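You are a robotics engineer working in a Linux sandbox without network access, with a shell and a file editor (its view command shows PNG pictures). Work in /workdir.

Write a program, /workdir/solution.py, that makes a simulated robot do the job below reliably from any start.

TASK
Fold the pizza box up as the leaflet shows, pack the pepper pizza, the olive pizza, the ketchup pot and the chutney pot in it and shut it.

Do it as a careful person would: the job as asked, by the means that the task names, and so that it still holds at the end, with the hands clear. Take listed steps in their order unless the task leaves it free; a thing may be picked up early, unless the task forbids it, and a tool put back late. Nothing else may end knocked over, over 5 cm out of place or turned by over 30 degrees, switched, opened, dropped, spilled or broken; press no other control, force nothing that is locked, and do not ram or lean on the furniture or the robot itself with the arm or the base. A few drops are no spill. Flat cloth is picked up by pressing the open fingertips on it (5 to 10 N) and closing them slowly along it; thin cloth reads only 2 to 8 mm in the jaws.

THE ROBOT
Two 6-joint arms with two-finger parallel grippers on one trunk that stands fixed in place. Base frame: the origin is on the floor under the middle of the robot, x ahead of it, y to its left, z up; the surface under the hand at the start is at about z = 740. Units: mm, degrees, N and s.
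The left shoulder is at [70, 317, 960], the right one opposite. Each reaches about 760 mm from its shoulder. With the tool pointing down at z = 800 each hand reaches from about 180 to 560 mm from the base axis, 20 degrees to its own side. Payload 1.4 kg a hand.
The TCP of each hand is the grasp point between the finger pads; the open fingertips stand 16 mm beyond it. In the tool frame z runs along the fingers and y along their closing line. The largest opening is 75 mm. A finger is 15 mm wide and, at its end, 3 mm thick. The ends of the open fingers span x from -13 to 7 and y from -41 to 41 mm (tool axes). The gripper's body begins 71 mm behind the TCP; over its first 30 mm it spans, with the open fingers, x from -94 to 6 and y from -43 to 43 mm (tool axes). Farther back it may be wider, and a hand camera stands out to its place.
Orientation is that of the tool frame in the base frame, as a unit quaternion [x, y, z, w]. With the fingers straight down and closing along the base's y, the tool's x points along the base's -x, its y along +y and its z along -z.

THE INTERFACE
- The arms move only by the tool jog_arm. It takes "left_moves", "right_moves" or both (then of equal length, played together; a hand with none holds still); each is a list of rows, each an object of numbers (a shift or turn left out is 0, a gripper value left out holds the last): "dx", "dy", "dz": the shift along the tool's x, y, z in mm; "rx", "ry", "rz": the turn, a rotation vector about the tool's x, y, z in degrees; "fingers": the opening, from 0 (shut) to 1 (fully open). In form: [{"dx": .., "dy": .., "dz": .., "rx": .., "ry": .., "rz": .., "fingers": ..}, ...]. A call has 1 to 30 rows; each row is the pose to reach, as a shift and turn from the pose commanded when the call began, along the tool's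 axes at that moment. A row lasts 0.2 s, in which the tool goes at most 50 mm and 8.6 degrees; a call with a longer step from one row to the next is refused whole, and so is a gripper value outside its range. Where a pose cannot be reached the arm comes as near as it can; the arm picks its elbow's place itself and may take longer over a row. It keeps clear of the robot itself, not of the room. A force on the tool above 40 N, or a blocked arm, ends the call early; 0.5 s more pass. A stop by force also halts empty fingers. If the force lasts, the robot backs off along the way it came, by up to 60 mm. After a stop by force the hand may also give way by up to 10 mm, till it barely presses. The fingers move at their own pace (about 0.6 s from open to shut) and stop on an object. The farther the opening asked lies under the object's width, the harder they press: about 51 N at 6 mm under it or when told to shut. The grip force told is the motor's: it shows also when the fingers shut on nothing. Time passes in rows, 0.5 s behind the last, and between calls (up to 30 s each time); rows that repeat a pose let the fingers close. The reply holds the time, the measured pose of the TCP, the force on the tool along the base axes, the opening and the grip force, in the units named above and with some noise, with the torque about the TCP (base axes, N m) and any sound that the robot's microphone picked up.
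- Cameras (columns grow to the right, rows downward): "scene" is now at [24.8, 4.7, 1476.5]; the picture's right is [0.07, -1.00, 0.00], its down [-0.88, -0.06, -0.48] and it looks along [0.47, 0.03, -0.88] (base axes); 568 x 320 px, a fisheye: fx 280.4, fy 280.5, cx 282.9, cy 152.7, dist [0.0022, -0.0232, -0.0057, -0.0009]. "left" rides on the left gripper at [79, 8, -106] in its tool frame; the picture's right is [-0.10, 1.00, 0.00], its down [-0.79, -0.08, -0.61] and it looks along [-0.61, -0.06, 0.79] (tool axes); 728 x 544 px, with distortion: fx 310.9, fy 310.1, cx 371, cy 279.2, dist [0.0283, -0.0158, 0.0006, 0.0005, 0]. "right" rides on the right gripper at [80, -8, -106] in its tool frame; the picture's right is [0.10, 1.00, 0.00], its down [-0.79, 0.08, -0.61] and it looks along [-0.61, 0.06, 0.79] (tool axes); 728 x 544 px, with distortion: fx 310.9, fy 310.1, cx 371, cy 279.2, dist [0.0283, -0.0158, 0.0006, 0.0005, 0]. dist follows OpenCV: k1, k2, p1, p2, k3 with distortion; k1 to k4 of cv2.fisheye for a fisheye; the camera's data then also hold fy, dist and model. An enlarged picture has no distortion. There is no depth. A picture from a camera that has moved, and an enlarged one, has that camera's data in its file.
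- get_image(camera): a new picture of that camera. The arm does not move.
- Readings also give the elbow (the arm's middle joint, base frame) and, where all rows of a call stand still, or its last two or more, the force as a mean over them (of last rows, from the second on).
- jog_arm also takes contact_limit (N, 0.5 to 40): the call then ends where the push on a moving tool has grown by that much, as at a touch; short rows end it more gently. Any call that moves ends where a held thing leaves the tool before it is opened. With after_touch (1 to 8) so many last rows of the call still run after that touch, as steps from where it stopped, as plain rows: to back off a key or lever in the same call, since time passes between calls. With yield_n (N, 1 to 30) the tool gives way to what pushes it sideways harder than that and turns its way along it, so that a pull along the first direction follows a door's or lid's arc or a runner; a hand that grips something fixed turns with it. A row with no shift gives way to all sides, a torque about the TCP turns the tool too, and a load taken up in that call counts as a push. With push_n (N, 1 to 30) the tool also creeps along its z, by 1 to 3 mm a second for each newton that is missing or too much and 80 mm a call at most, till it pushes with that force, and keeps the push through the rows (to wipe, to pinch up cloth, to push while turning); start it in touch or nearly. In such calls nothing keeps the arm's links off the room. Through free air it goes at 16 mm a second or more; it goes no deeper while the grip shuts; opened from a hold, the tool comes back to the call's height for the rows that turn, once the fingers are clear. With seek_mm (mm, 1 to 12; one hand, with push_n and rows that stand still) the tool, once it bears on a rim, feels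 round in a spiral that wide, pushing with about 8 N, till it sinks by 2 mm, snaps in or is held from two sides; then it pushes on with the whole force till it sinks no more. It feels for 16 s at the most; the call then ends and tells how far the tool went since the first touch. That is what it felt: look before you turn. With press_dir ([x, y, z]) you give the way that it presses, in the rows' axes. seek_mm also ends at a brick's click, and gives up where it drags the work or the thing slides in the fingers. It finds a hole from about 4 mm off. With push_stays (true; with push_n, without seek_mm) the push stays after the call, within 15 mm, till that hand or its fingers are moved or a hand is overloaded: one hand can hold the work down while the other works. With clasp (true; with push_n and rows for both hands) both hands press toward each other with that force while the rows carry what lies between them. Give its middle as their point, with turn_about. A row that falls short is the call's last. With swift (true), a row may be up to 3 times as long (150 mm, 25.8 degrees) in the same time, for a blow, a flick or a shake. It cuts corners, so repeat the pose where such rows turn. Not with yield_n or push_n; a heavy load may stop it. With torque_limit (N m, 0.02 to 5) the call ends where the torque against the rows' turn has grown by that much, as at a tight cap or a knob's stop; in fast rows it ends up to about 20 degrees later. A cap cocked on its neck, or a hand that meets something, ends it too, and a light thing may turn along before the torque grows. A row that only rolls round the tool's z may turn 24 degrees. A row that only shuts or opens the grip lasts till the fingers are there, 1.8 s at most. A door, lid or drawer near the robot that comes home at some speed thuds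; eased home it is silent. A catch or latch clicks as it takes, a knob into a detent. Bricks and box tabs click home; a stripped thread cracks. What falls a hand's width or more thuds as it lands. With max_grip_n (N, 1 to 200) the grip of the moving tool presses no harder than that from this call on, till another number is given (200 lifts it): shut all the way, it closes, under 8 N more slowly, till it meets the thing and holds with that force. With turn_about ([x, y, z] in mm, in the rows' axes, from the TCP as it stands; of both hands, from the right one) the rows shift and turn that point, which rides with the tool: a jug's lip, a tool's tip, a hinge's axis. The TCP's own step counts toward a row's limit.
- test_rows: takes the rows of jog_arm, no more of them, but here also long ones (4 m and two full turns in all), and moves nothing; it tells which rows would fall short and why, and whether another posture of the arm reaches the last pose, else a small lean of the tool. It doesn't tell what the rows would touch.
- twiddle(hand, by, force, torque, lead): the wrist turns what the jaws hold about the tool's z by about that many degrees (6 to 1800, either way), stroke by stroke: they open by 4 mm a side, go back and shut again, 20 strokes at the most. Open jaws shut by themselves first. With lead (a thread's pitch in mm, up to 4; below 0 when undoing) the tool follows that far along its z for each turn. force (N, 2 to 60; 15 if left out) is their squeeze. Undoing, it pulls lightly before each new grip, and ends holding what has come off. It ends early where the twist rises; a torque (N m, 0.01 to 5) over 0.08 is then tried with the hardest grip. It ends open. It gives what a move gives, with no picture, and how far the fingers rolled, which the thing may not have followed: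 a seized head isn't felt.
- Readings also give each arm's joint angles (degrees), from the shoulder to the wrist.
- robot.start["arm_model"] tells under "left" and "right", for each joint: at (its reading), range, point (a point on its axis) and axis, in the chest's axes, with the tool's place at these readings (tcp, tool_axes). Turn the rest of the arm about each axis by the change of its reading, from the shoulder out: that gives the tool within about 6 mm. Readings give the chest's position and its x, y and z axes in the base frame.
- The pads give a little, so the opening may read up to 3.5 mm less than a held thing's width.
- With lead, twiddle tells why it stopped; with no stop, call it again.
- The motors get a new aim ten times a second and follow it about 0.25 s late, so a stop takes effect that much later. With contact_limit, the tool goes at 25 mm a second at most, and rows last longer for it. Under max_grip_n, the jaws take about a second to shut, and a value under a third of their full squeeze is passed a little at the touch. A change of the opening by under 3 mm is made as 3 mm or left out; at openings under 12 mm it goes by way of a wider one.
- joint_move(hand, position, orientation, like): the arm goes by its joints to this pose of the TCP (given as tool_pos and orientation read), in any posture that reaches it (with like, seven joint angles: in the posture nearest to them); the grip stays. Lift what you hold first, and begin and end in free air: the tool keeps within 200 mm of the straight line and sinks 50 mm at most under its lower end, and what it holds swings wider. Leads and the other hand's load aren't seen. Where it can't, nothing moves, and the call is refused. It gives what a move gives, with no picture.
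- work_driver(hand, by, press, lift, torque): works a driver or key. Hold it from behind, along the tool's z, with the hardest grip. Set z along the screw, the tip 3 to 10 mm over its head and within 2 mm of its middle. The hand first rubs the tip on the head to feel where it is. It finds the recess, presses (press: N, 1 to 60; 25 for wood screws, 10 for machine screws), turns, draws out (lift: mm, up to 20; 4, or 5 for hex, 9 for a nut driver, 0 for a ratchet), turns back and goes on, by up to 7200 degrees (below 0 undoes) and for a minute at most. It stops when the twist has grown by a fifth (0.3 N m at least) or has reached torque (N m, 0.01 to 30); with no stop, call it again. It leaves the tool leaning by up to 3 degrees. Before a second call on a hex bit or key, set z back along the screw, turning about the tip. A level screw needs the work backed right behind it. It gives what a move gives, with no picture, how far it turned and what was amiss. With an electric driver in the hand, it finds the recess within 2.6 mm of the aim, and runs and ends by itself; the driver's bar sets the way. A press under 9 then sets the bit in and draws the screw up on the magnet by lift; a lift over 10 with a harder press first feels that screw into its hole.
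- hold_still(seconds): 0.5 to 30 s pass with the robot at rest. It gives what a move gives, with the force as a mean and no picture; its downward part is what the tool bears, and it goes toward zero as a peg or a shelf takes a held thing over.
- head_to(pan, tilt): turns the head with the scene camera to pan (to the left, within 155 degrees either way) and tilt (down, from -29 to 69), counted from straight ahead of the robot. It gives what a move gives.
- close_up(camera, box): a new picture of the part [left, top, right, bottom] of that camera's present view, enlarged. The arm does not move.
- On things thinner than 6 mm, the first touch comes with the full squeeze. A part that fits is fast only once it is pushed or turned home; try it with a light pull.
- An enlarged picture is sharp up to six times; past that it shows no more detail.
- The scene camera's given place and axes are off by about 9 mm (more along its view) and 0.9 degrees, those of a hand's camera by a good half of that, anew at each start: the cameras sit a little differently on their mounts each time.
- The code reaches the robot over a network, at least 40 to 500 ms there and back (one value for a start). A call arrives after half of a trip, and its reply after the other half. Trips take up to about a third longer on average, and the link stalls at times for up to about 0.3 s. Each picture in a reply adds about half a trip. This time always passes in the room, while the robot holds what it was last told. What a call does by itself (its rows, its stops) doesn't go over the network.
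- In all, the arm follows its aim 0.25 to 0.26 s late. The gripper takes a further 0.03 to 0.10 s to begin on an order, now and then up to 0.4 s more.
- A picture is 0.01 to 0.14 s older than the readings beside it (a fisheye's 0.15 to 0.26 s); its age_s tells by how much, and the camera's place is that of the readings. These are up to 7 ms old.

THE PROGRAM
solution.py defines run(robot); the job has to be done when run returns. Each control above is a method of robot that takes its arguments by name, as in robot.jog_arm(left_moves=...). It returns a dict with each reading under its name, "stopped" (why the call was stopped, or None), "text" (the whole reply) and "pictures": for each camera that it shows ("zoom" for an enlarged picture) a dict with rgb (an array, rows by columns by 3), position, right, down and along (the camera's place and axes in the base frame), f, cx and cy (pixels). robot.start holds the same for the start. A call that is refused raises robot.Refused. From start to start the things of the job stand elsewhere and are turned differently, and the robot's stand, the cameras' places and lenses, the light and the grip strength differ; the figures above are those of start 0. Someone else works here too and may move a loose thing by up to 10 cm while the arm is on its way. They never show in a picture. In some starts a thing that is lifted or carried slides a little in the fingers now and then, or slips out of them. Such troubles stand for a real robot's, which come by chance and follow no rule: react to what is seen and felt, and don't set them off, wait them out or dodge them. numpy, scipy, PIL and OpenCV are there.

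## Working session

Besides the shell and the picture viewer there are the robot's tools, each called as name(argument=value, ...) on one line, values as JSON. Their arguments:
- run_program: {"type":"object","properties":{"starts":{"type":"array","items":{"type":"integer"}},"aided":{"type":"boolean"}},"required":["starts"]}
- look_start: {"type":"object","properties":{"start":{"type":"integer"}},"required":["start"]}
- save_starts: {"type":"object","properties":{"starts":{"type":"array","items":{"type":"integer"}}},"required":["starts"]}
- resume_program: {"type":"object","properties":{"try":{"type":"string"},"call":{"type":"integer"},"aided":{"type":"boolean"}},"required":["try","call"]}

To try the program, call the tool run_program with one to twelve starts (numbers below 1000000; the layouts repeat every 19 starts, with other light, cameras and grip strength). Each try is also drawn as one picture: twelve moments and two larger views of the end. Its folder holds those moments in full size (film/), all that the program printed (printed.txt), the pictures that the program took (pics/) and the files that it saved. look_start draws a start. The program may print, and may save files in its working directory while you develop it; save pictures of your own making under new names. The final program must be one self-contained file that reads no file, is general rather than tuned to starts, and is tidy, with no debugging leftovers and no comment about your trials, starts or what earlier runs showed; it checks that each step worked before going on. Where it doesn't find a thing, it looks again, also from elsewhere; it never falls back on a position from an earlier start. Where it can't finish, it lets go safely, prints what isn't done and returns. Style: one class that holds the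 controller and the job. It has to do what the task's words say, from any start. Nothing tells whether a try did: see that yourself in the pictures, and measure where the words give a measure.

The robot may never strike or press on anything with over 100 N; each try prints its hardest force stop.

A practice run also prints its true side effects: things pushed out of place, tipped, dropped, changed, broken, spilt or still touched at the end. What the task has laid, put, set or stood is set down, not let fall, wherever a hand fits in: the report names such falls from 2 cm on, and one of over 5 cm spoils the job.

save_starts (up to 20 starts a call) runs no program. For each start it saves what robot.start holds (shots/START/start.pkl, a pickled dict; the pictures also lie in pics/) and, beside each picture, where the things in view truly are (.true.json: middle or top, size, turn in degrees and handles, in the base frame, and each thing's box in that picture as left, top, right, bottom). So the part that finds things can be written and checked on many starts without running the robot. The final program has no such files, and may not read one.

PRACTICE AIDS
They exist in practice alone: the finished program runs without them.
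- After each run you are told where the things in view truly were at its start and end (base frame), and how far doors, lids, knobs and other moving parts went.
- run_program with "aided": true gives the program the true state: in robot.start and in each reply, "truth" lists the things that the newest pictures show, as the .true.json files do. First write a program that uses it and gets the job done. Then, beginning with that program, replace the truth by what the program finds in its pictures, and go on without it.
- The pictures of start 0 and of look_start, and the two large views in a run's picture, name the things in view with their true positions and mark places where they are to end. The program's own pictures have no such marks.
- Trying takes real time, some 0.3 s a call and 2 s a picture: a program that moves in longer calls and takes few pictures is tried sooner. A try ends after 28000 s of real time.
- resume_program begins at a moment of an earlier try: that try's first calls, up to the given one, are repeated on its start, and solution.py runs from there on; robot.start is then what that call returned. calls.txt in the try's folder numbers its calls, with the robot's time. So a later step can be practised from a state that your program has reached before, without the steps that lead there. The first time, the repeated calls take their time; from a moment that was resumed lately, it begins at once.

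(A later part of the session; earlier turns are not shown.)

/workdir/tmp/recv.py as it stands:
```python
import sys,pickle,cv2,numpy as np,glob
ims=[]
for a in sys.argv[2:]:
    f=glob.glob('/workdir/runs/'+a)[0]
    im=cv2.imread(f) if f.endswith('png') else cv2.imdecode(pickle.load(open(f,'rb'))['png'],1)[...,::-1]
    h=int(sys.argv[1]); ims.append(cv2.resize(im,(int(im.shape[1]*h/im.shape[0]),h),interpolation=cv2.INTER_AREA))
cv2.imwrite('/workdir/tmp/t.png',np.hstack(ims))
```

```bash
cd /workdir; tmp/g 082_start38 36 140 | head -70; tmp/g 082_start38 960 1100 'plan|tray|STOP|TROUBLE|UNSETT|drawn|slid' | head -50
```

```text
36 tray seen scene 0.35 [1.7 -5.4]
37 thing 1 scene pepper pizza 0.61 [2.1 -4.9]
37 thing 1 scene olive pizza 0.6 [2.1 -4.9]
37 thing 1 scene ketchup pot 0.78 [2.9 -3.2]
37 thing 1 scene chutney pot 0.9 [2.3 -3.4]
38 fit 3 scene 11.0 [-0.3 -0.8 -0.2 -0 ] {} {} 91
38 LOOKED find the blank box[340 123 -179] SEEN 
38 plan fold the left side 0.0 l{'lean': 0, 'flip': -1} box [335.9 129 181.8]
40 fit 4 left 11.0 [-0.3 0.4 0 -0.4] {'LS': 0} {} 87
45 squeeze20 a0 dip0 d19 h0 t-2 w69 l [-84.9 60.1 0.3] F [-2.4 2.8 24.9] w 67.4 g 18.1 box[341 123 -179]
46 to 17 t10 w67 l [-82.5 61.4 0.7] F [-2.5 2.5 23 ] w 66.5 g 17.9 LS=17 box[341 123 -179]
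47 to 32 t20 w65 l [-80.3 60.8 -0.5] F [-2 2.2 21.3] w 64.9 g 9.2 LS=31 box[341 123 -179]
48 to 47 t32 w62 l [-79.9 58.6 -1.2] F [-1.2 0.4 22.6] w 61.2 g 6.9 LS=46 box[341 123 -179]
49 to 52 t36 w61 l [-83.2 60 -1 ] F [-3.4 0.7 18.3] w 57.0 g 5.9 LS=48 box[341 123 -179]
51 rest l [-86.2 61.4 25.4] F [-4.1 5.5 -4.2] w 75.0 g 0.2 LS=20 box[339 123 -179]
52 fit 5 left 11.0 [0.9 -3.7 -0.3 -0.8] {'LS': -2} {} 76
55 place fold the left side 1.6 1.6 [336.1 126.1 181.7] box [336.1 126.1 181.7]
55 plan fold the left side 1.6 l{'back': 18, 'lean': 13, 'flip': 1} r{'spot': [15.0, 62.0, 3.0]} box [336.1 126.1 181.7]
57 fit 6 right 11.0 [0 0.4 -0 0.7] {'LS': 0} {} 87
61 hold r [15.5 63.2 1.9] F [3.3 0.2 22.4] w 0.0 g 34.9 box[339 123 -179]
63 fit 7 left 11.0 [1.2 0.1 0.2 0.1] {'LS': 2} {} 80
64 STOPPED  3 (left hand): the arm was blocked; the commanded pose [([10.9, -1.2, -3.3], ([-139.1, -52.2, 58.7]))]
64 KEY jog_arm the left forearm leant on something, up to 37 N 
64 TROUBLE Trouble('the arm was stopped:  3 (left hand): the arm was blocked')
75 MISS 8 scene 11.0 [0.5 -0.5 -0 -0 ] {'LS': 23, 'LFE': 14, 'LBE': -14} {'LS': (20, 43), 'LBE': (0, -14)} 88
75 LOOKED fold the left side LS=20 box[338 122 -179] SEEN LS43 LFE-11 LBE-14
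75 place fold the left side 2.23 2.23 [334.7 128.2 181.9] box [334.7 128.3 181.9]
75 plan fold the left side 2.23 l{'back': 18, 'lean': -26, 'flip': -1} r{'spot': [15.0, 62.0, 3.0]} box [334.7 128.3 181.9]
78 fit 9 right 11.0 [1.8 2.1 -0.1 -1.5] {'LS': 3} {} 83
82 hold r [16.2 63.4 -0.9] F [3.6 4.3 21.7] w 0.0 g 38.7 box[339 124 -179]
85 fit 10 left 11.0 [-2.2 1.9 0.2 -0 ] {'LS': -1} {} 81
86 STOPPED  4 (left hand): the arm was blocked (forearm on somethin [([10.4, -1.3, -2.8], ([-139.3, -51 , 29.8]))]
86 KEY jog_arm the left forearm leant on something, up to 30 N 
86 TROUBLE Trouble('the arm was stopped:  4 (left hand): the arm was blocked (forearm on something outside)')
97 MISS 11 scene 11.0 [0.4 -0.8 -0 -0 ] {'LS': 23, 'LFE': 14, 'LBE': -14} {'LS': (20, 44), 'LBE': (0, -14)} 88
97 LOOKED fold the left side LS=20 box[337 124 -179] SEEN LS44 LFE-11 LBE-14
97 place fold the left side 2.35 2.35 [333.6 129.9 181.9] box [333.6 130 181.9]
97 plan fold the left side 2.35 l{'back': 18, 'lean': 26, 'flip': 1} r{'spot': [15.0, 62.0, 3.0]} box [333.6 130 181.9]
100 MISS 12 right 11.0 [-0.6 1.3 0.3 -1.7] {'LS': 41} {'LS': (20, 62)} 79
107 hold r [17.5 64.9 0.2] F [0.8 2.9 20.3] w 0.0 g 39.6 box[337 124 -179]
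110 MISS 13 left 11.0 [1.4 0.2 0.4 2.2] {'LS': 21} {'LS': (20, 42)} 63
114 swing 42 l [-129.4 -49.9 24 ] F [-6.8 0.1 -3.2] w 39.8 g 0.0 box[337 124 -179]
115 swing 56 l [-104.2 -50.3 35 ] F [-4.7 0.1 -3.2] w 39.8 g 0.0 box[337 124 -179]
116 swing 70 l [-94.6 -49.7 43.6] F [-7.6 -1.2 -3.2] w 39.8 g 0.1 box[337 124 -179]
117 swing 130 l [-63.5 -54.1 30 ] F [-5.9 -1.2 -2.5] w 39.8 g 0.0 box[337 124 -179]
118 swing 140 l [-39.8 -71.2 11.8] F [-3.5 -0.8 -1.8] w 39.8 g 0.1 box[337 124 -179]
119 swing 157 l [-41.6 -71.7 4.9] F [-0.5 -3 12.4] w 39.6 g 0.0 box[337 124 -179]
120 dwell z21 l [-41.6 -71.6 4.8] F [-1.6 -3.3 10.9] w 39.6 g 0.0 box[337 124 -179]
121 rest l [-113.9 -49.3 83.2] F [-2.1 0.3 -3.5] w 39.8 g 0.0 box[337 124 -179]
122 MISS 14 left 11.0 [1.1 -2 -0.1 8.6] {'LS': 14, 'LFE': -5, 'LBE': -23} {'LS': (20, 34), 'LBE': (0, -23)} 66
126 MISS 15 scene 11.0 [0.4 -0.5 0.1 -0 ] {'LS': 14, 'LFE': -1, 'LBE': -14} {'LS': (20, 34), 'LBE': (0, -14)} 88
126 LOOKED fold the left side LS=20 box[337 124 -179] SEEN LS34 LFE-6 LBE-14
126 place fold the left side 1.55 1.55 [333.6 130.2 182 ] box [333.6 130.3 182 ]
126 plan fold the left side 1.55 l{'back': 18, 'lean': 13, 'flip': 1} r{'spot': [15.0, 62.0, 3.0]} box [333.6 130.3 182 ]
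129 fit 16 right 11.0 [0.4 0.6 0 -1.4] {'LS': 6} {} 84
134 hold r [14.8 64.7 0.2] F [6.4 -0.9 23.6] w 0.0 g 39.1 box[338 125 -179]
137 fit 17 left 11.0 [-0.6 -1.7 0.3 1.5] {'LS': 0} {} 73
138 STOPPED  4 (left hand): the arm was blocked; the commanded pose [([-1.2, -0.5, 0.3], ([-143.8, -1.5, 26.5]))]
138 KEY jog_arm the left forearm leant on something, up to 14 N 
138 TROUBLE Trouble('the arm was stopped:  4 (left hand): the arm was blocked')
960 tray seen scene 0.37 [2.1 -5.1]
961 tray put the tray back 0.0 l{'spot': [73.0, -37.0, 6.0]} box [344.6 -45.6 190.4]
964 tray seen left 0.23 [7 9.6]
978 tray seen scene 0.37 [2.1 -3.1]
979 LOOKED put the tray back RBE=86 RS=89 RW=98 IW=98 WT=81 LBE=85 FW=90 LS=90 RFE=90 LW=98 LFE=90 F=60 box[346 -52 -170] SEEN FW90 WT84 IW96 F58 RS90 RFE90 RBE85 RW97 LS
979 tray put the tray back 0.0 l{'spot': [73.0, -37.0, 6.0]} box [344.5 -45.6 190.4]
982 tray seen left 0.23 [7 9.1]
990 STOPPED  1 (left hand): the force on the tool passed its limit a [([1.0, 1.3, 4.7], ([-158.5, -619.1, 9.4]))]
990 TROUBLE Trouble('the arm was stopped:  1 (left hand): the force on the tool passed its limit at 40 N (the readings are from after the stop)')
997 tray seen scene 0.37 [1.1 -4.1]
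998 LOOKED put the tray back RBE=86 RS=89 RW=98 IW=98 WT=81 LBE=85 FW=90 LS=90 RFE=90 LW=98 LFE=90 F=60 box[346 -52 -170] SEEN FW90 WT84 IW96 F58 RS90 RFE90 RBE85 RW97 LS
998 tray put the tray back 0.0 l{'spot': [73.0, 61.0, 6.0]} box [344.5 -45.6 190.4]
1001 tray seen left 0.32 [2.3 3.2]
1016 tray seen scene 0.37 [2.2 -4.3]
1017 LOOKED put the tray back RBE=86 RS=89 RW=98 IW=98 WT=81 LBE=85 FW=90 LS=90 RFE=90 LW=98 LFE=90 F=60 box[346 -52 -170] SEEN FW90 WT84 IW96 F58 RS90 RFE90 RBE84 RW97 L
1017 tray put the tray back 0.0 l{'spot': [73.0, -37.0, 6.0]} box [344.5 -45.6 190.4]
1020 tray seen left 0.23 [7.1 9.2]
1037 tray seen scene 0.37 [1.1 -4.3]
1038 LOOKED put the tray back RBE=86 RS=89 RW=98 IW=98 WT=81 LBE=85 FW=90 LS=90 RFE=90 LW=98 LFE=90 F=60 box[346 -52 -170] SEEN FW90 WT84 IW96 F58 RS90 RFE90 RBE84 RW97 L
1038 tray put the tray back 0.0 l{'spot': [73.0, -37.0, 6.0]} box [344.5 -45.6 190.4]
1041 tray seen left 0.22 [6 7.9]
1057 tray seen scene 0.37 [2.1 -4.4]
1058 LOOKED put the tray back RBE=86 RS=89 RW=98 IW=98 WT=81 LBE=85 FW=90 LS=90 RFE=90 LW=98 LFE=90 F=60 box[346 -52 -170] SEEN FW90 WT84 IW96 F58 RS90 RFE90 RBE84 RW97 L
1058 tray put the tray back 0.0 l{'spot': [73.0, -37.0, 6.0]} box [344.5 -45.6 190.4]
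1061 tray seen left 0.22 [7 7.9]
1077 tray seen scene 0.37 [2.2 -3.4]
1078 LOOKED put the tray back RBE=86 RS=89 RW=98 IW=98 WT=81 LBE=85 FW=90 LS=90 RFE=90 LW=98 LFE=90 F=60 box[346 -52 -170] SEEN FW90 WT84 IW96 F58 RS90 RFE90 RBE84 RW97 L
1078 tray put the tray back 0.0 l{'spot': [73.0, -37.0, 6.0]} box [344.5 -45.6 190.4]
1081 tray seen left 0.23 [7.1 7.6]
1089 STOPPED  1 (left hand): the force on the tool passed its limit a [([-8.5, -8.2, 1.4], ([-169.9, -619.3, 9.5]))]
1089 TROUBLE Trouble('the arm was stopped:  1 (left hand): the force on the tool passed its limit at 40 N (the readings are from after the stop)')
1096 tray seen scene 0.37 [0.1 -4.4]
1097 LOOKED put the tray back RBE=86 RS=89 RW=98 IW=98 WT=81 LBE=85 FW=90 LS=90 RFE=90 LW=98 LFE=90 F=60 box[346 -52 -170] SEEN FW90 WT84 IW96 F58 RS90 RFE90 RBE84 RW97 L
1097 END ['put the tray back'] RBE=86 RS=89 RW=98 IW=98 WT=81 LBE=85 FW=90 LS=90 RFE=90 LW=98 LFE=90 F=60 box[346 -52 -170]
```

```bash
cd /workdir; cat src/b_arm.py
```

```text
    # ---------------------------------------------------------------- kinematics

    @staticmethod
    def chain(hand, q):
        """The TCP, the tool's axes, and the shoulder, elbow, wrist and roll joints at the joint angles q."""
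        s = MIRROR[hand]
        frame = about(2, s * q[..., 0])
        joints = [vec(60, -300 * s, 960) + 20 * frame[..., 0]]
        pitches = np.cumsum(q[..., 1:4], -1) - [0, ELBOW_BEND, 0]
        for i, length in enumerate((UPPER_ARM, FOREARM, WRIST)):
            link = frame @ about(1, pitches[..., i])
            joints.append(joints[-1] + length * link[..., 2])
        axes = link @ about(0, s * (q[..., 4] - 90)) @ about(2, s * q[..., 5])
        return joints[-1] + axes @ WRIST_TO_TCP, axes, joints

    @staticmethod
    def solve(hand, position, axes):
        """The joint angles for a pose of the TCP; out of reach, the arm is stretched toward it."""
        s = MIRROR[hand]
        w = position - axes @ WRIST_TO_TCP - vec(60, -300 * s, 960)
        swing = np.degrees(np.arctan2(w[..., 1], w[..., 0]))
        m = about(2, -swing) @ axes
        pitch = np.degrees(np.arctan2(m[..., 0, 2], m[..., 2, 2])) % 360
        yaw = np.degrees(np.arcsin(np.clip(-m[..., 1, 2], -1, 1)))
        n = about(0, -yaw) @ about(1, -pitch) @ m
        roll = np.degrees(np.arctan2(n[..., 1, 0], n[..., 0, 0]))
        c, sn = cos_sin(pitch)
        r, z = np.hypot(w[..., 0], w[..., 1]) - 20 - WRIST * sn, w[..., 2] - WRIST * c
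        bend = np.arccos(np.clip((r * r + z * z - UPPER_ARM ** 2 - FOREARM ** 2) / (2 * UPPER_ARM * FOREARM), -1, 1))
        shoulder = np.degrees(np.arctan2(r, z) - np.arctan2(FOREARM * np.sin(bend), UPPER_ARM + FOREARM * np.cos(bend)))
        elbow = np.degrees(bend) + ELBOW_BEND
        return np.stack([s * swing, shoulder, elbow, pitch - shoulder - elbow, 90 + s * yaw, s * roll], -1)

    def joint_margin(self, hand, q):
        q = q - self.offsets[hand]
        return np.minimum(q - JOINT_MIN, JOINT_MAX - q).min(-1)

    def read_pose(self, hand):
        return vec(*self.reading[hand + '_tool_pos']), Rotation.from_quat(self.reading[hand + '_orientation']).as_matrix()

    def joints(self, hand):
        """The true joint angles, by the readings and the calibration."""
        return self.solve(hand, *self.read_pose(hand)) + self.offsets[hand]

    def aimed_joints(self, hand):
        return self.solve(hand, *self.aim[hand]) + self.offsets[hand] - self.trim[hand]

    def pose(self, hand):
        return self.chain(hand, self.joints(hand))[:2]

    def force(self, hand):
        return vec(*self.reading[hand + '_contact_force'])

    def spring(self, hand, q, point, force):
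        """How far the soft joints must be aimed past q for a point of the tool to push with this force."""
        position, axes, _ = self.chain(hand, q + np.vstack([np.zeros(6), 0.01 * np.eye(6)]))
        moved = position + axes @ point
        torque = (moved[1:] - moved[0]) @ force / np.radians(0.01) / 1000
        return np.clip(np.degrees(torque / STIFFNESS), -9.5, 9.5)

    # ---------------------------------------------------------------- motion

    def call(self, control, **arguments):
        reply = getattr(self.robot, control)(**arguments)
        if 'left_tool_pos' in reply:
            self.reading = reply
        self.heard += str(reply.get('heard', ''))
        return reply

    def play(self, paths, **options):
        """Plays rows of true joint angles and opening (7 numbers each), for one hand or for both together.
        Gives why it ended early, or None, and the number of rows that are done."""
        count = max(len(path) for path in paths.values())
        for first in range(0, count, 30):
            moves, ends = {}, {}
            for hand, path in paths.items():
                rows = np.asarray(path)[np.minimum(np.arange(first, min(first + 30, count)), len(path) - 1)]
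                position, axes, _ = self.chain(hand, rows[:, :6] - self.offsets[hand] + self.trim[hand])
                origin, frame = self.aim[hand]
                values = np.c_[(position - origin) @ frame, turn_vector(frame.T @ axes), np.clip(rows[:, 6] / OPEN, 0, 1)]
                moves[hand + '_moves'] = [dict(zip(('dx', 'dy', 'dz', 'rx', 'ry', 'rz', 'fingers'), row))
                                          for row in values.tolist()]
                ends[hand] = (position[-1], axes[-1]), rows[-1, 6]
                self.adrift[hand] |= np.diff(np.r_[self.opening[hand], rows[:, 6]]).max() > 0.5
            reply = self.call('jog_arm', **moves, **options)
            short = [f'{key}: {reply[key]}' for key in reply if 'hand out of reach' in key]
            stopped = reply['stopped'] or ''.join(short)
            for hand, (aim, opening) in ends.items():
                self.aim[hand] = self.read_pose(hand) if stopped else aim
                self.opening[hand] = opening
                self.adrift[hand] |= bool(short)
            if stopped:
                row = re.search(r'row (\d+)', stopped)
                return stopped, first + (int(row[1]) if row else 0)
        return None, count

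    def anchor(self, hand):
        """Makes sure of the commanded pose, from which the rows count: letting go of a thing shifts it."""
        if not self.adrift[hand]:
            return
        position, axes = self.read_pose(hand)
        try:
            self.call('joint_move', hand=hand, position=position.tolist(), like=self.reading[hand + '_joint angles'],
                      orientation=Rotation.from_matrix(axes).as_quat().tolist())
            self.adrift[hand], self.aim[hand] = False, (position, axes)
        except self.robot.Refused:
            pass

    def rows_through(self, hand, waypoints, step=45.0, spin=8.0):
        """Rows from the present aim through the waypoints, straight in the joints between them."""
        rows = [np.r_[self.aimed_joints(hand), self.opening[hand]]]
        for waypoint in waypoints:
            for count in itertools.count(1):
                part = np.linspace(rows[-1], waypoint, count + 1)
                position, axes, _ = self.chain(hand, part[:, :6])
                turns = np.linalg.norm(turn_vector(axes[:-1].transpose(0, 2, 1) @ axes[1:]), axis=1)
                if np.linalg.norm(np.diff(position, axis=0), axis=1).max() <= step and turns.max() <= spin:
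                    break
            rows += list(part[1:])
        return rows[1:]

    def waypoint(self, hand, place, axes, opening=None, finger=0, force=(0, 0, 0)):
        """Joint angles and opening that put a fingertip (-1, 1, or 0 for between them) at a place, pushing."""
        opening = self.opening[hand] if opening is None else opening
        point = vec(0, finger * opening / 2, TIP)
        q = self.solve(hand, place - axes @ point, axes)
        return np.r_[q + self.spring(hand, q, point, vec(*force)), opening]

    def fingertip(self, hand, finger=0):
        position, axes = self.pose(hand)
        return position + axes @ vec(0, finger * self.reading[hand + '_grip_width'] / 2, TIP)

    def move(self, waypoints, step=12.0, rest=0, holding=False, **options):
        """Moves each hand through its waypoints; a stop by force is trouble. Tells whether a hold has lasted."""
        paths = {hand: self.rows_through(hand, points, step) for hand, points in waypoints.items()}
        paths = {hand: path + path[-1:] * rest for hand, path in paths.items()}
        for _ in range(5):
            stopped, done = self.play(paths, **options)
            if not stopped or holding and 'left the tool' in stopped:
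                return not stopped
            if 'left the tool' not in stopped and 'out of reach' not in stopped:
                break
            paths = {hand: self.rows_through(hand, path[done:] or path[-1:]) for hand, path in paths.items()}
        raise Trouble(f'the arm was stopped: {stopped}')

    def bear_down(self, hand, row, finger, force):
        """Trims the aim till the fingertip presses down with this force."""
        for _ in range(3):
            lacking = force - self.force(hand)[2]
            if abs(lacking) < 3.5:
                break
            self.trim[hand] = self.trim[hand] + self.spring(hand, row[:6], vec(0, finger * row[6] / 2, TIP), -np.clip(lacking, -10, 10) * Z)
            self.move({hand: [row]})

    def settle(self, hand, goal, step=20.0):
        """Goes to a waypoint in free air and trims the aim till the joints have got there."""
        self.anchor(hand)
        self.move({hand: [goal]}, step)
        for _ in range(6):
            lacking = goal[:6] - self.joints(hand)
            self.trace(hand, lacking, self.chain(hand, goal[:6])[0] - self.pose(hand)[0])
            if np.linalg.norm(self.chain(hand, goal[:6])[0] - self.pose(hand)[0]) < 1.5 and abs(lacking).max() < 1.2:
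                break
            self.trim[hand] = np.clip(self.trim[hand] + 0.8 * lacking, -3, 3)
            self.move({hand: [goal]})

    # ---------------------------------------------------------------- keeping clear

    @staticmethod
    def hand_balls(opening):
        fingers = FINGER_BALLS + [0, opening / 2, 0, 0]
        return np.vstack([fingers, fingers * [1, -1, 1, 1], HAND_BALLS])

    def arm_balls(self, hand, q, opening):
        """Middles and radii of balls that fill the hand and the arm."""
        position, axes, (shoulder, elbow, wrist, roll) = self.chain(hand, q)
        balls = self.hand_balls(opening)
        across = unit(np.cross(wrist - elbow, elbow - shoulder))
        knee = elbow + 58 * np.cross(across, wrist - elbow) / FOREARM + 14 * (wrist - elbow) / FOREARM
        links = [roll + 66 * np.cross(across, roll - wrist) / WRIST, (wrist + roll) / 2, wrist, 0.75 * wrist + 0.25 * knee,
                 (wrist + knee) / 2, 0.25 * wrist + 0.75 * knee, knee, elbow, (2 * elbow + shoulder) / 3, (elbow + 2 * shoulder) / 3]
        middles = position[..., None, :] + balls[:, :3] @ np.swapaxes(axes, -1, -2)
        return np.concatenate([middles, np.stack(links, -2)], -2), np.r_[balls[:, 3], LINK_RADII]

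    def room_distance(self, points):
        """Distance from the platform, the leaflet and whatever else stands on the table."""
        distance = box_distance(points, *PLATFORM)
        for origin, yaw, low, high, lean in self.obstacles.values():
            local = (points - origin) @ about(2, yaw)
            d = box_distance(local, low, high)
            if lean:
                c, s = cos_sin(lean)
                d = np.maximum(d, local[..., 2] * s - (local[..., 1] - low[1]) * c)
            distance = np.minimum(distance, d)
        return distance

    def things_distance(self, points, skip=(), things=None):
        """Distance from the tray, the pizzas and the pots."""
        distance = np.full(points.shape[:-1], 1e3)
        for name, pose in (self.things if things is None else things).items():
            if name not in skip:
                size = vec(*SIZES[name.split()[-1]])
                origin, frame = self.box_frame(pose)
                local = (points - origin) @ frame
                if name.endswith('pot'):
                    local[..., 0], local[..., 1] = np.hypot(local[..., 0], local[..., 1]), 0
                distance = np.minimum(distance, box_distance(local, size * [-0.5, -0.5, 0], size * [0.5, 0.5, 1] + FLOOR * Z * (name != 'tray')))
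        return distance

    def card_distance(self, points, angles, skip=()):
        """Distance of points in the box frame from the box's panels."""
        distance = np.full(points.shape[:-1], 1e3)
        for name, (axes, shift) in self.panel_frames(angles).items():
            if name not in skip:
                outline = np.array(PANELS[name][3])
                low, high = np.r_[outline.min(0), 0], np.r_[outline.max(0), CARD]
                distance = np.minimum(distance, box_distance((points - shift) @ axes, low, high))
        return distance

    @staticmethod
    def gap(first, second):
        """The least room between the balls of the two arms."""
        a, ra, b, rb = (np.float32(part) for part in (first[0], first[1] + ARM_MARGINS, second[0], second[1] + ARM_MARGINS))
        squares = (a * a).sum(-1)[..., :, None] + (b * b).sum(-1)[..., None, :] - 2 * a @ np.swapaxes(b, -1, -2)
        return (np.sqrt(np.maximum(squares, 0)) - ra[:, None] - rb).min((-1, -2))

    def clearance(self, hand, q, opening):
        """How far the arm stays from everything at these joint angles, beyond what the other arm needs."""
        middles, radii = self.arm_balls(hand, q, opening)
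        other = self.arm_balls(OTHER[hand], self.joints(OTHER[hand]), self.opening[OTHER[hand]])
        distance = np.minimum(self.room_distance(middles), np.minimum(self.things_distance(middles), middles[..., 2] - TABLE) - 12)
        if self.box is None:
            distance = np.minimum(distance, middles[..., 2] - TABLE - 100)
        else:
            distance = np.minimum(distance, self.card_distance(self.in_box(middles), self.angles) - 12)
        return np.minimum((distance - radii).min(-1), self.gap((middles, radii), other) - 25)

    def route(self, hand, goal, opening):
        """Waypoints through free air to the goal's joint angles."""
        ends = np.array([self.aimed_joints(hand), goal])
        width = max(opening, self.opening[hand])
        at_ends = self.clearance(hand, ends, width)
        places = self.chain(hand, ends)[0]
        even = np.linspace(0, 1, 10)[1:]
        shares = np.array([even ** 1.7, even, even, 1 - (1 - even) ** 1.7])[..., None]

        def shortfalls(vias):
            corners = np.concatenate([np.tile(ends[0], (len(vias), 1, 1)), vias, np.tile(goal, (len(vias), 1, 1))], 1)
            steps = np.diff(corners, axis=1)
            q = corners[:, :-1, None] + steps[:, :, None] * shares
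            away = np.linalg.norm(self.chain(hand, q)[0][..., None, :] - places, axis=-1)
            wanted = np.minimum((at_ends - 3 + 0.2 * away).min(-1), 30)
            return np.maximum(wanted - self.clearance(hand, q, width), 0), np.linalg.norm(steps, axis=-1)

        best = ends[0] + (goal - ends[0]) * vec(0.2, 0.5, 0.8)[:, None]
        if shortfalls(best[None])[0].max() == 0:
            return [goal]
        for number in range(24):
            noise = self.random.normal(size=(30, 3, 6)) + self.random.normal(size=(30, 1, 6))
            vias = best + noise * [8, 10, 12, 14, 10, 10] * self.random.uniform(0.1, 1.3, (30, 1, 1))
            vias[0], vias[1:8, :, 1] = best, vias[1:8, :, 1] - (15 if number == 0 else 0)
            vias = np.clip(vias, JOINT_MIN + self.offsets[hand] + 4, JOINT_MAX + self.offsets[hand] - 4)
            lacking, lengths = shortfalls(vias)
            worst = lacking.max((1, 2))
            chosen = np.argmin(30 * worst + (lacking.mean(2) * lengths).sum(1) + lengths.sum(1))
            best = vias[chosen]
            if worst[chosen] < number / 4:
                break
        if worst[chosen] > 20:
            raise Trouble(f'no free way for the {hand} arm')
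        return list(best) + [goal]

    def travel(self, hand, goal, rest=0):
        """Goes through free air to a waypoint."""
        self.trim[hand] = np.zeros(6)
        self.anchor(hand)
        self.move({hand: [np.r_[q, goal[6]] for q in self.route(hand, goal[:6], goal[6])]}, 45, rest)

    def park(self, *hands):
        for hand in hands:
            if abs(self.aimed_joints(hand) - PARKED).max() > 8:
                self.travel(hand, np.r_[PARKED, OPEN])

    # ---------------------------------------------------------------- the box's shape

    def box_frame(self, box=None):
        """The origin and axes of a pose on the table: x, y, turn and, where a hand has seen it so, height."""
        box = self.box if box is None else box
        return np.concatenate([box[..., :2], TABLE + box[..., 3:].sum(-1, keepdims=True)], -1), about(2, box[..., 2])

    def in_box(self, points):
        origin, axes = self.box_frame()
        return (points - origin) @ axes

    def in_room(self, points):
        origin, axes = self.box_frame()
        return origin + np.asarray(points, float) @ axes.T

    @staticmethod
    def panel_frames(angles):
        """For each panel, the turn and shift that take it from the flat blank to its folded place."""
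        shape = np.shape(angles['lid'])
        frames = {'base': (np.tile(np.eye(3), shape + (1, 1)), np.zeros(shape + (3,)))}
        for name, (parent, crease, axis, _) in PANELS.items():
            if parent:
                axes, shift = frames[parent]
                pivot, fold = vec(*crease, CARD / 2), about(abs(axis).argmax(), axis.sum() * angles[name])
                frames[name] = axes @ fold, shift + apply(axes, pivot - fold @ pivot)
        return frames

    @staticmethod
    def border_points(spacing=5.0):
        """Points round all panels of the flat blank: their panels, places and outward directions, and the panels
        whose creases they lie on (0 at a cut edge)."""
        borders = []
        loops = [(number, panel[3], 1) for number, panel in enumerate(PANELS.values())] + [(0, SLOT, -1), (0, mirrored(SLOT), -1)]
        for number, outline, sign in loops:
            for a, b in zip(np.array(outline), np.roll(outline, -1, 0)):
                count = max(1, int(np.linalg.norm(b - a) / spacing))
                points = a + (b - a) * (np.arange(count)[:, None] + 0.5) / count
                normal = sign * unit(b - a)[::-1] * [1, -1]
                creases = np.max([inside(panel[3], points + 0.7 * normal) * (other != number) * max(other, number)
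                                  for other, panel in enumerate(PANELS.values())], 0)
                borders += [(number, np.r_[point, CARD / 2], np.r_[normal, 0], crease) for point, crease in zip(points, creases)]
        return [np.array(column) for column in zip(*borders)]
```

```bash
cd /workdir; grep -H "leant" runs/08[0-2]_start*/log.txt runs/079_start*/log.txt | cut -c1-150 | head -30; sed -n '60,66p' runs/082_start38/calls.txt | cut -c1-400; ls runs/082_start38/film; python tmp/recv.py 420 '082_start38/rec_0063*' '082_start38/rec_0085*' '082_start38/pics/000_scene.png'
```

```text
runs/080_start26/log.txt:[792 1474s] KEY jog_arm the left forearm leant on something, up to 65 N 
runs/080_start26/log.txt:[793 1476s] KEY jog_arm the left forearm leant on something, up to 34 N 
runs/080_start26/log.txt:[808 1494s] KEY jog_arm the left forearm leant on something, up to 7 N 
runs/080_start26/log.txt:[813 1500s] KEY jog_arm the right forearm leant on something, up to 5 N 
runs/080_start26/log.txt:[847 1591s] KEY jog_arm the right upper arm leant on something, up to 69 N 
runs/080_start26/log.txt:[848 1593s] KEY jog_arm the left forearm leant on something, up to 22 N 
runs/080_start26/log.txt:[849 1594s] KEY jog_arm the left forearm leant on something, up to 17 N 
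runs/080_start26/log.txt:[852 1598s] KEY joint_move the right upper arm leant on something, up to 4 N 
runs/080_start26/log.txt:[854 1600s] KEY jog_arm the right upper arm leant on something, up to 24 N 
runs/080_start26/log.txt:[855 1601s] KEY joint_move the right upper arm leant on something, up to 22 N 
runs/080_start26/log.txt:[856 1609s] KEY jog_arm the left forearm leant on something, up to 16 N 
runs/080_start26/log.txt:[871 1649s] KEY jog_arm the right upper arm leant on something, up to 98 N 
runs/080_start26/log.txt:[875 1655s] KEY jog_arm the right upper arm leant on something, up to 7 N 
runs/080_start26/log.txt:[876 1656s] KEY joint_move the right upper arm leant on something, up to 7 N 
runs/080_start26/log.txt:[878 1658s] KEY jog_arm the right upper arm leant on something, up to 10 N 
runs/080_start26/log.txt:[879 1659s] KEY joint_move the right upper arm leant on something, up to 29 N 
runs/080_start26/log.txt:[895 1708s] KEY jog_arm the right upper arm leant on something, up to 92 N 
runs/080_start26/log.txt:[896 1709s] KEY jog_arm the left forearm leant on something, up to 23 N 
runs/080_start26/log.txt:[897 1711s] KEY jog_arm the left forearm leant on something, up to 19 N 
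runs/080_start26/log.txt:[898 1712s] KEY jog_arm the left forearm leant on something, up to 16 N 
runs/080_start26/log.txt:[899 1713s] KEY jog_arm the right upper arm leant on something, up to 17 N 
runs/080_start26/log.txt:[900 1714s] KEY joint_move the right upper arm leant on something, up to 26 N 
runs/080_start26/log.txt:[901 1716s] KEY jog_arm the right upper arm leant on something, up to 19 N 
runs/080_start26/log.txt:[902 1716s] KEY jog_arm the right upper arm leant on something, up to 23 N 
runs/080_start26/log.txt:[903 1717s] KEY joint_move the right upper arm leant on something, up to 22 N 
runs/080_start26/log.txt:[904 1718s] KEY joint_move the left forearm leant on something, up to 11 N 
runs/080_start26/log.txt:[905 1726s] KEY jog_arm the left forearm leant on something, up to 13 N 
runs/080_start26/log.txt:[920 1764s] KEY jog_arm the right upper arm leant on something, up to 100 N 
runs/080_start26/log.txt:[921 1765s] KEY jog_arm the left forearm leant on something, up to 12 N 
runs/080_start26/log.txt:[922 1766s] KEY jog_arm the left forearm leant on something, up to 18 N 
60 153.0 s jog_arm
61 154.9 s jog_arm
62 159.4 s jog_arm
63 159.8 s get_image
64 162.1 s jog_arm
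65 163.4 s jog_arm
66 164.5 s joint_move
00_0s.png
01_58s.png
02_115s.png
03_214s.png
04_346s.png
05_533s.png
06_781s.png
07_966s.png
08_1204s.png
09_1575s.png
10_1936s.png
11_2351s.png
```

View /workdir/tmp/t.png

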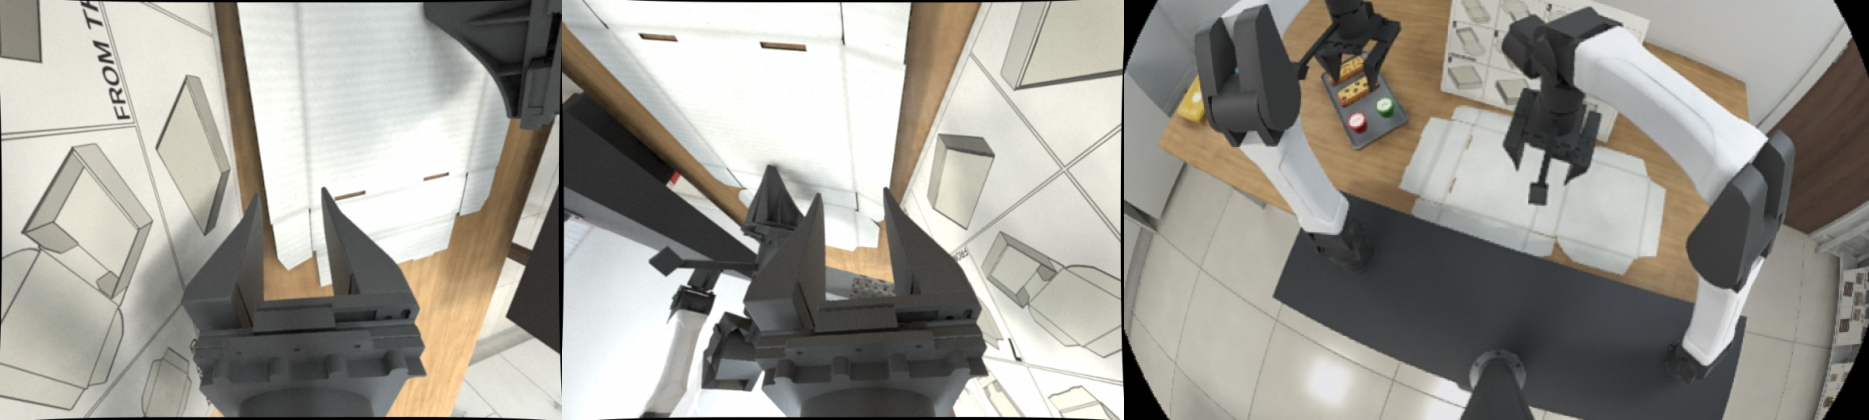

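```bash
cd /workdir; cat src/c2_survey.py src/d_plan.py
```

```text
    # ---------------------------------------------------------------- finding things

    @staticmethod
    def edge_pattern(outlines, band):
        """Plus along the inside of some outlines, minus along the outside."""
        half = (abs(np.vstack(outlines)).max(0) + 3 * band).astype(int)
        shape = np.zeros(2 * half[::-1] + 1, np.float32)
        for outline in outlines:
            cv2.fillPoly(shape, [np.int32(np.round(outline + half))], 1)
        return shape - cv2.GaussianBlur(shape, (0, 0), band)

    @staticmethod
    def thing_pattern(name):
        """A pizza's rim of sauce round its cheese, or a pot's coloured ring round its white label."""
        if name.endswith('pot'):
            radius = np.hypot(*np.meshgrid(np.arange(-26, 27), np.arange(-26, 27)))
            ring, label = (radius > 19) & (radius < 23), (radius > 11) & (radius < 17.5)
            return np.float32(np.dstack([ring / ring.sum(), label / label.sum()]))
        x, y = np.meshgrid(abs(np.arange(-66, 67)), abs(np.arange(-36, 37)))
        out = box_distance(np.dstack([x, y]), -vec(45, 14), vec(45, 14)) - 8
        bands = [(out > low) & (out < high) for low, high in ((-2.5, 1.5), (-9, -4), (3.5, 7), (-99, -6))]
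        sauce, cheese, beyond, top = (band / band.sum() for band in bands)
        return np.float32(np.dstack([sauce - 0.75 * cheese - 0.25 * beyond, top]))

    def find_thing(self, view, name, middle, reach, others):
        """The likeliest pose of a pizza or a pot near a place but clear of some other things, and the likeness."""
        pale, red, bright = self.colours(view)
        red *= self.things_distance(self.on_table(view, self.pixels(view), 16), things=others) > 0
        pale, pattern = np.clip(pale, 0, 1), self.thing_pattern(name)
        if name.endswith('pot'):
            ring = np.clip((red - 0.35) / 0.4 if 'ketchup' in name else (-red - 0.14) / 0.2, -1, 1)
            image = np.dstack([ring, (2 * pale - 1) * (abs(red) < 0.3)])
            return self.match(view, image, pattern, 33, middle, reach, 2.1, [0])
        toppings = red < -0.08 if 'pepper' in name else (bright < cv2.blur(bright, (25, 25)) - 0.3) & (red < 0.25) & (pale > 0.4)
        top = 1.5 * np.minimum(cv2.blur(np.float32(toppings), (15, 15)) / 0.12, 1) - 2 * cv2.erode(pale, np.ones((7, 7)))
        return self.match(view, np.dstack([4 * np.clip(red, 0, 1), top]), pattern, 19, middle, reach, 2.1, np.arange(0, 180, 6.0))

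    def card_image(self, view):
        """Plus a half where a view shows what is white or grey, minus a half on wood, and nothing where it is hidden."""
        pale = self.colours(view)[0]
        return (np.clip(pale, 0, 1) - 0.5) * (pale < 1.8) * ~self.hidden(view)

    def find_blank(self):
        """Finds the flat blank, and by it the tilt of the head's camera."""
        view = self.overview = self.picture('scene')
        if 'scene' not in self.palette:
            tints = self.from_above(view, self.tints(view), self.grid((600, 0), 380, 6)).reshape(-1, 3)
            tints = np.array_split(tints[np.argsort(tints[:, 0])], 10)
            self.palette['scene'] = np.median(tints[8], 0), np.median(tints[2], 0)
        self.find_table(view)
        pattern = self.edge_pattern([np.array(panel[3]) - [0, 85] for panel in PANELS.values()], 14)
        pose, _ = self.match(view, self.card_image(view), pattern, CARD, (350, -100), 550, 9, np.arange(0, 360, 5.0))
        self.box = self.absolute(vec(0, -85, 0), pose)
        self.learn_palette(view)
        fit = self.measure_camera(self.picture('scene', self.in_room(self.rim[1] * 1.06)), vec(9, 9, 14, 1, 1, 1))
        if fit is None:
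            raise Trouble('the flat blank is not to be seen')
        return fit

    def find_table(self, view):
        points = self.grid((500, 0), 1200, 6)
        pale, _, bright = self.colours(view)
        wooden = self.from_above(view, (abs(pale + 0.15) < 0.6) & (bright > -0.85), points) > 0.5
        wooden = cv2.morphologyEx(np.uint8(wooden), cv2.MORPH_OPEN, np.ones((3, 3)))
        points, bins = points[wooden > 0] + self.random.uniform(-3, 3, (wooden.sum(), 3)), np.arange(-2000, 2000, 6)

        def profile(yaw, axis):
            return np.histogram(points @ about(2, yaw)[:, axis], len(bins), (-2003, 1999))[0]

        yaw = max(np.arange(-180, 0, 0.5), key=lambda yaw: ((profile(yaw, 1)[3:] - profile(yaw, 1)[:-3]) ** 2.0).sum())
        low, high = np.transpose([bins[counts > 0.25 * counts.max()][[0, -1]] for counts in (profile(yaw, 0), profile(yaw, 1))])
        self.table = np.r_[about(2, yaw)[:2, :2] @ (low + high) / 2, yaw], (high - low) / 2

    def find_tray(self, view, middle, reach):
        pale, _, bright = self.colours(view)
        grey = np.clip(pale, 0, 1) * np.clip((-0.2 - bright) / 0.2, 0, 1) * (pale < 2)
        image = (grey - 0.5) * ~self.hidden(view, list(self.things))
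        pattern = self.edge_pattern([vec(75, 150) * [[1, 1], [-1, 1], [-1, -1], [1, -1]]], 8)
        return self.match(view, image, pattern, 10, middle, reach, min(9, 2 + reach / 30), np.arange(0, 180, 6.0))

    def survey(self):
        """Finds the table, the tray, the leaflet and the clutter round the flat blank."""
        view, self.things, self.obstacles = self.placed(self.overview), {}, {}
        self.find_table(view)
        self.things['tray'], score = self.find_tray(view, (550, 150), 550)
        self.scores = [score]
        image = self.card_image(view)
        image *= box_distance(self.in_box(self.on_table(view, self.pixels(view), 0))[..., :2], vec(-153, -204), vec(153, 373)) > 0
        foot = self.edge_pattern([vec([-210, 0], [210, 0], [210, 170], [-210, 170])], 10)
        foot[len(foot) // 2 + 45:] = 0
        foot[len(foot) // 2 + 20:-30, 45:-45] += 0.03
        pose, score = self.match(view, image, foot, 0, (550, -100), 550, 9, self.table[0][2] + np.arange(-35, 36, 5.0))
        origin = self.box_frame(self.absolute(vec(0, 92, 0), pose))[0]
        self.obstacles['leaflet'] = origin, pose[2], vec(-215, -96.5, 0), vec(215, 96.5, 265), 36
        self.scores.append(score)
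        points = self.grid((500, 0), 900, 6, 20)
        blue, (card, wood) = self.from_above(view, self.tints(view)[..., 0], points), self.palette['scene']
        gaudy = ((blue > card[0] + 0.45) | (blue < wood[0] - 0.35)) & (self.table_room(points) > 0) & (self.things_distance(points) > 20) & (points[..., 0] > 230)
        count, labels = cv2.connectedComponents(cv2.morphologyEx(np.uint8(gaudy), cv2.MORPH_OPEN, np.ones((7, 7))))
        for number in range(1, count):
            middle, size, yaw = cv2.minAreaRect(np.float32(points[labels == number][:, :2]))
            self.obstacles[number] = vec(*middle, TABLE), yaw, -vec(*size, 0) / 2, vec(*size, 120) / 2, 0

    def learn_palette(self, *views):
        """Takes a camera's colours of card and wood from both sides of the flat blank's outline."""
        _, places, outward = self.rim
        points = places + vec(-14, 14)[:, None, None] * outward
        points = self.in_room(points[:, (self.card_distance(points[1], self.angles) > 11) & (self.table_room(self.in_room(points[1])) > 15)])
        colours = []
        for view in views:
            tints = self.tints(view)
            tints[self.hidden(view) | (tints[..., 2] < np.percentile(tints[..., 2], 90) - 0.9)] = np.nan
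            pixels = self.project(view, points)[0]
            colours.append(np.dstack([self.sample(tints[..., i], pixels, 0, np.nan) for i in range(3)]))
        self.palette[view['camera']] = np.nanmedian(np.concatenate(colours, 1), 1)

    @staticmethod
    def pixels(view, every=1):
        rows, columns = view['rgb'].shape[:2]
        return np.dstack(np.meshgrid(np.arange(0, columns, every), np.arange(0, rows, every))) + (every - 1) / 2

    @staticmethod
    def rays(view, pixels):
        flat = (pixels - view['c']) / view['f']
        if 'fisheye' in view:
            angles, radius = np.linspace(0, 1.4, 100), np.linalg.norm(flat, axis=-1, keepdims=True) + 1e-9
            flat = flat / radius * np.tan(np.interp(radius, angles * np.polyval(view['fisheye'], angles ** 2), angles))
        return unit(np.concatenate([flat, np.ones_like(flat[..., :1])], -1)) @ view['axes'].T

    def on_table(self, view, pixels, height):
        """Where the rays through some pixels are at this height over the table."""
        rays = self.rays(view, pixels)
        return view['position'] + rays * max(view['position'][2] - TABLE - height, 0) / np.maximum(-rays[..., 2:], 0.02)

    def hidden(self, view, skip=()):
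        """The pixels that show an arm, the platform, the leaflet or one of the things."""
        pixels = self.pixels(view, 4)
        rays, hidden = self.rays(view, pixels), np.zeros(pixels.shape[:2], bool)
        for height in (4, 16, 28, 57, 85, 115, 145, 205, 260):
            points = self.on_table(view, pixels, height)
            hidden |= (self.room_distance(points) < 10) | (height < 40 and self.things_distance(points, skip) < 8)
        for hand in HANDS:
            if hand != view['camera']:
                for middle, radius in zip(*self.arm_balls(hand, self.joints(hand), self.opening[hand])):
                    toward = middle - view['position']
                    hidden |= rays @ toward > np.sqrt(max(toward @ toward - (radius + 12) ** 2, 0))
        return cv2.resize(np.uint8(hidden), view['rgb'].shape[1::-1], interpolation=cv2.INTER_NEAREST) > 0

    # ---------------------------------------------------------------- choosing hands and postures

    @staticmethod
    def tool_axes(push, back=0.0, lean=0.0, flip=1):
        """Fingers down and closing along the way of the push; leaning back from that way, and sideways."""
        upright = np.stack([np.cross(flip * push, -Z), flip * push, -Z], 1)
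        return turn(back * np.cross(push, Z)) @ upright @ about(1, lean)

    @staticmethod
    def option(axes, places, opening, finger=0, cost=0.0, **more):
        """One way to do a step: the places that a fingertip passes in the box frame, with the tool's axes."""
        places = np.array(places, float)
        axes = np.broadcast_to(axes, (len(places), 3, 3))
        return dict(axes=axes, tcp=places - axes @ vec(0, finger * opening / 2, TIP), opening=opening,
                    finger=finger, cost=cost, **more)

    def clear_of_card(self, options, angles, skip, wanted=8.0):
        """The options in which the hand keeps off the panels that it isn't meant to touch."""
        balls = self.hand_balls(options[0]['opening'])
        middles = np.array([o['tcp'][:, None] + balls[:, :3] @ o['axes'].transpose(0, 2, 1) for o in options])
        distance = (self.card_distance(middles, angles, skip) - balls[:, 3]).min((1, 2))
        return [dict(o, cost=o['cost'] + max(wanted - d, 0) / wanted) for o, d in zip(options, distance) if d > 0]

    @staticmethod
    def tightness(room, least, ample):
        """The cost of having little room."""
        return np.where(room > least, 5 * np.maximum((ample - room) / (ample - least), 0) ** 3, np.inf)

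    def rate(self, hand, options, boxes, avoid=None):
        """The cost of each option for a hand, with the box at each of these places; and the joint angles."""
        origin, frame = self.box_frame(boxes)
        frame = frame[:, None, None]
        tcp = origin[:, None, None] + apply(frame, [o['tcp'] for o in options])
        q = self.solve(hand, tcp, frame @ np.array([o['axes'] for o in options]))
        margin = self.joint_margin(hand, q).min(-1)
        usable = (margin > 1) & (abs(np.diff(q[..., 5])).max(-1, initial=0) < 150)
        middles, radii = self.arm_balls(hand, q[usable], options[0]['opening'])
        room = np.full(margin.shape, -1.0)
        avoid = self.loose_things() if avoid is None else avoid
        near = self.things_distance(middles, [name for name in self.things if name not in avoid]) + 8
        guarded = box_distance(self.arm_balls(hand, q[usable] - self.offsets[hand], options[0]['opening'])[0], *PLATFORM) - 14
        room[usable] = (np.minimum(self.room_distance(middles), np.minimum(near, guarded)) - radii).min((-1, -2))
        cost = [o['cost'] for o in options] + self.tightness(margin, 1, 15) + self.tightness(room, 4, 26)
        for posture in [posture for arm, posture in self.shunned if arm == hand]:
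            cost = cost + np.maximum(1.2 - abs(q - posture).max(-1).min(-1) / 16, 0)
        if 'foot' in options[0]:
            feet = origin[:, None] + apply(frame[:, 0], [o['foot'] for o in options])
            cost = cost + self.tightness(self.table_room(feet), 6, 25)
        return cost, q

    def choose(self, works, holds, boxes, fares, hands=HANDS):
        """The cheapest place for the box, with an option for the working hand and one for the other."""
        best = (np.inf, self.box, None, None)
        for hand in hands:
            work_cost, work_q = self.rate(hand, works, boxes)
            order = np.argsort(work_cost.min(1) + fares)[:np.isfinite(work_cost.min(1)).sum()]
            if len(order) == 0:
                continue
            order = order[np.unique(np.int32(np.linspace(0, 1, 90) ** 2 * (len(order) - 1)))]
            if holds is None:
                n, i = order[0], work_cost[order[0]].argmin()
                best = min(best, (fares[n] + work_cost[n, i], boxes[n], dict(works[i], hand=hand), None), key=lambda plan: plan[0])
                continue
            hold_cost, hold_q = self.rate(OTHER[hand], holds, boxes[order])
            bound = work_cost[order].min(1) + hold_cost.min(1) + fares[order]
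            for m in np.argsort(bound):
                if bound[m] >= best[0]:
                    break
                n = order[m]
                i, j = (np.argsort(cost)[:min(most, np.isfinite(cost).sum())] for cost, most in ((work_cost[n], 24), (hold_cost[m], 70)))
                gap = self.gap(self.arm_balls(hand, work_q[n, i][:, None, works[0].get('alone', 0):], works[0]['opening']),
                               self.arm_balls(OTHER[hand], hold_q[m, j][None, :, -1:], holds[0]['opening'])).min(-1)
                total = fares[n] + work_cost[n, i][:, None] + hold_cost[m, j] + self.tightness(gap, 18, 60)
                a, b = np.unravel_index(total.argmin(), total.shape)
                if total[a, b] < best[0]:
                    best = (total[a, b], boxes[n], dict(works[i[a]], hand=hand), dict(holds[j[b]], hand=OTHER[hand]))
        return best

    def hold_options(self, spots, angles):
        """Ways to press the base on the table with the shut fingers."""
        options = []
        tilts = [(0, 0)] + list(itertools.product((20, 36), range(0, 360, 45)))
        for spot, (tilt, toward), roll in itertools.product(spots, tilts, range(0, 360, 60)):
            axes = turn(tilt * vec(*cos_sin(toward), 0)) @ about(2, roll) @ np.diag([-1.0, 1, -1])
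            options.append(self.option(axes, [vec(*spot[:2], CARD + 60), vec(*spot[:2], CARD)], 0, cost=spot[2] + (tilt / 50) ** 2, spot=vec(*spot[:2], CARD), foot=vec(*spot[:2], 0)))
        return self.clear_of_card(options, angles, ['base'] + [name for name in angles if self.lies_flat(name, angles)])

    def lies_flat(self, name, angles):
        return name == 'base' or (abs(angles[name]) < 8 and self.lies_flat(PANELS[name][0], angles))
```

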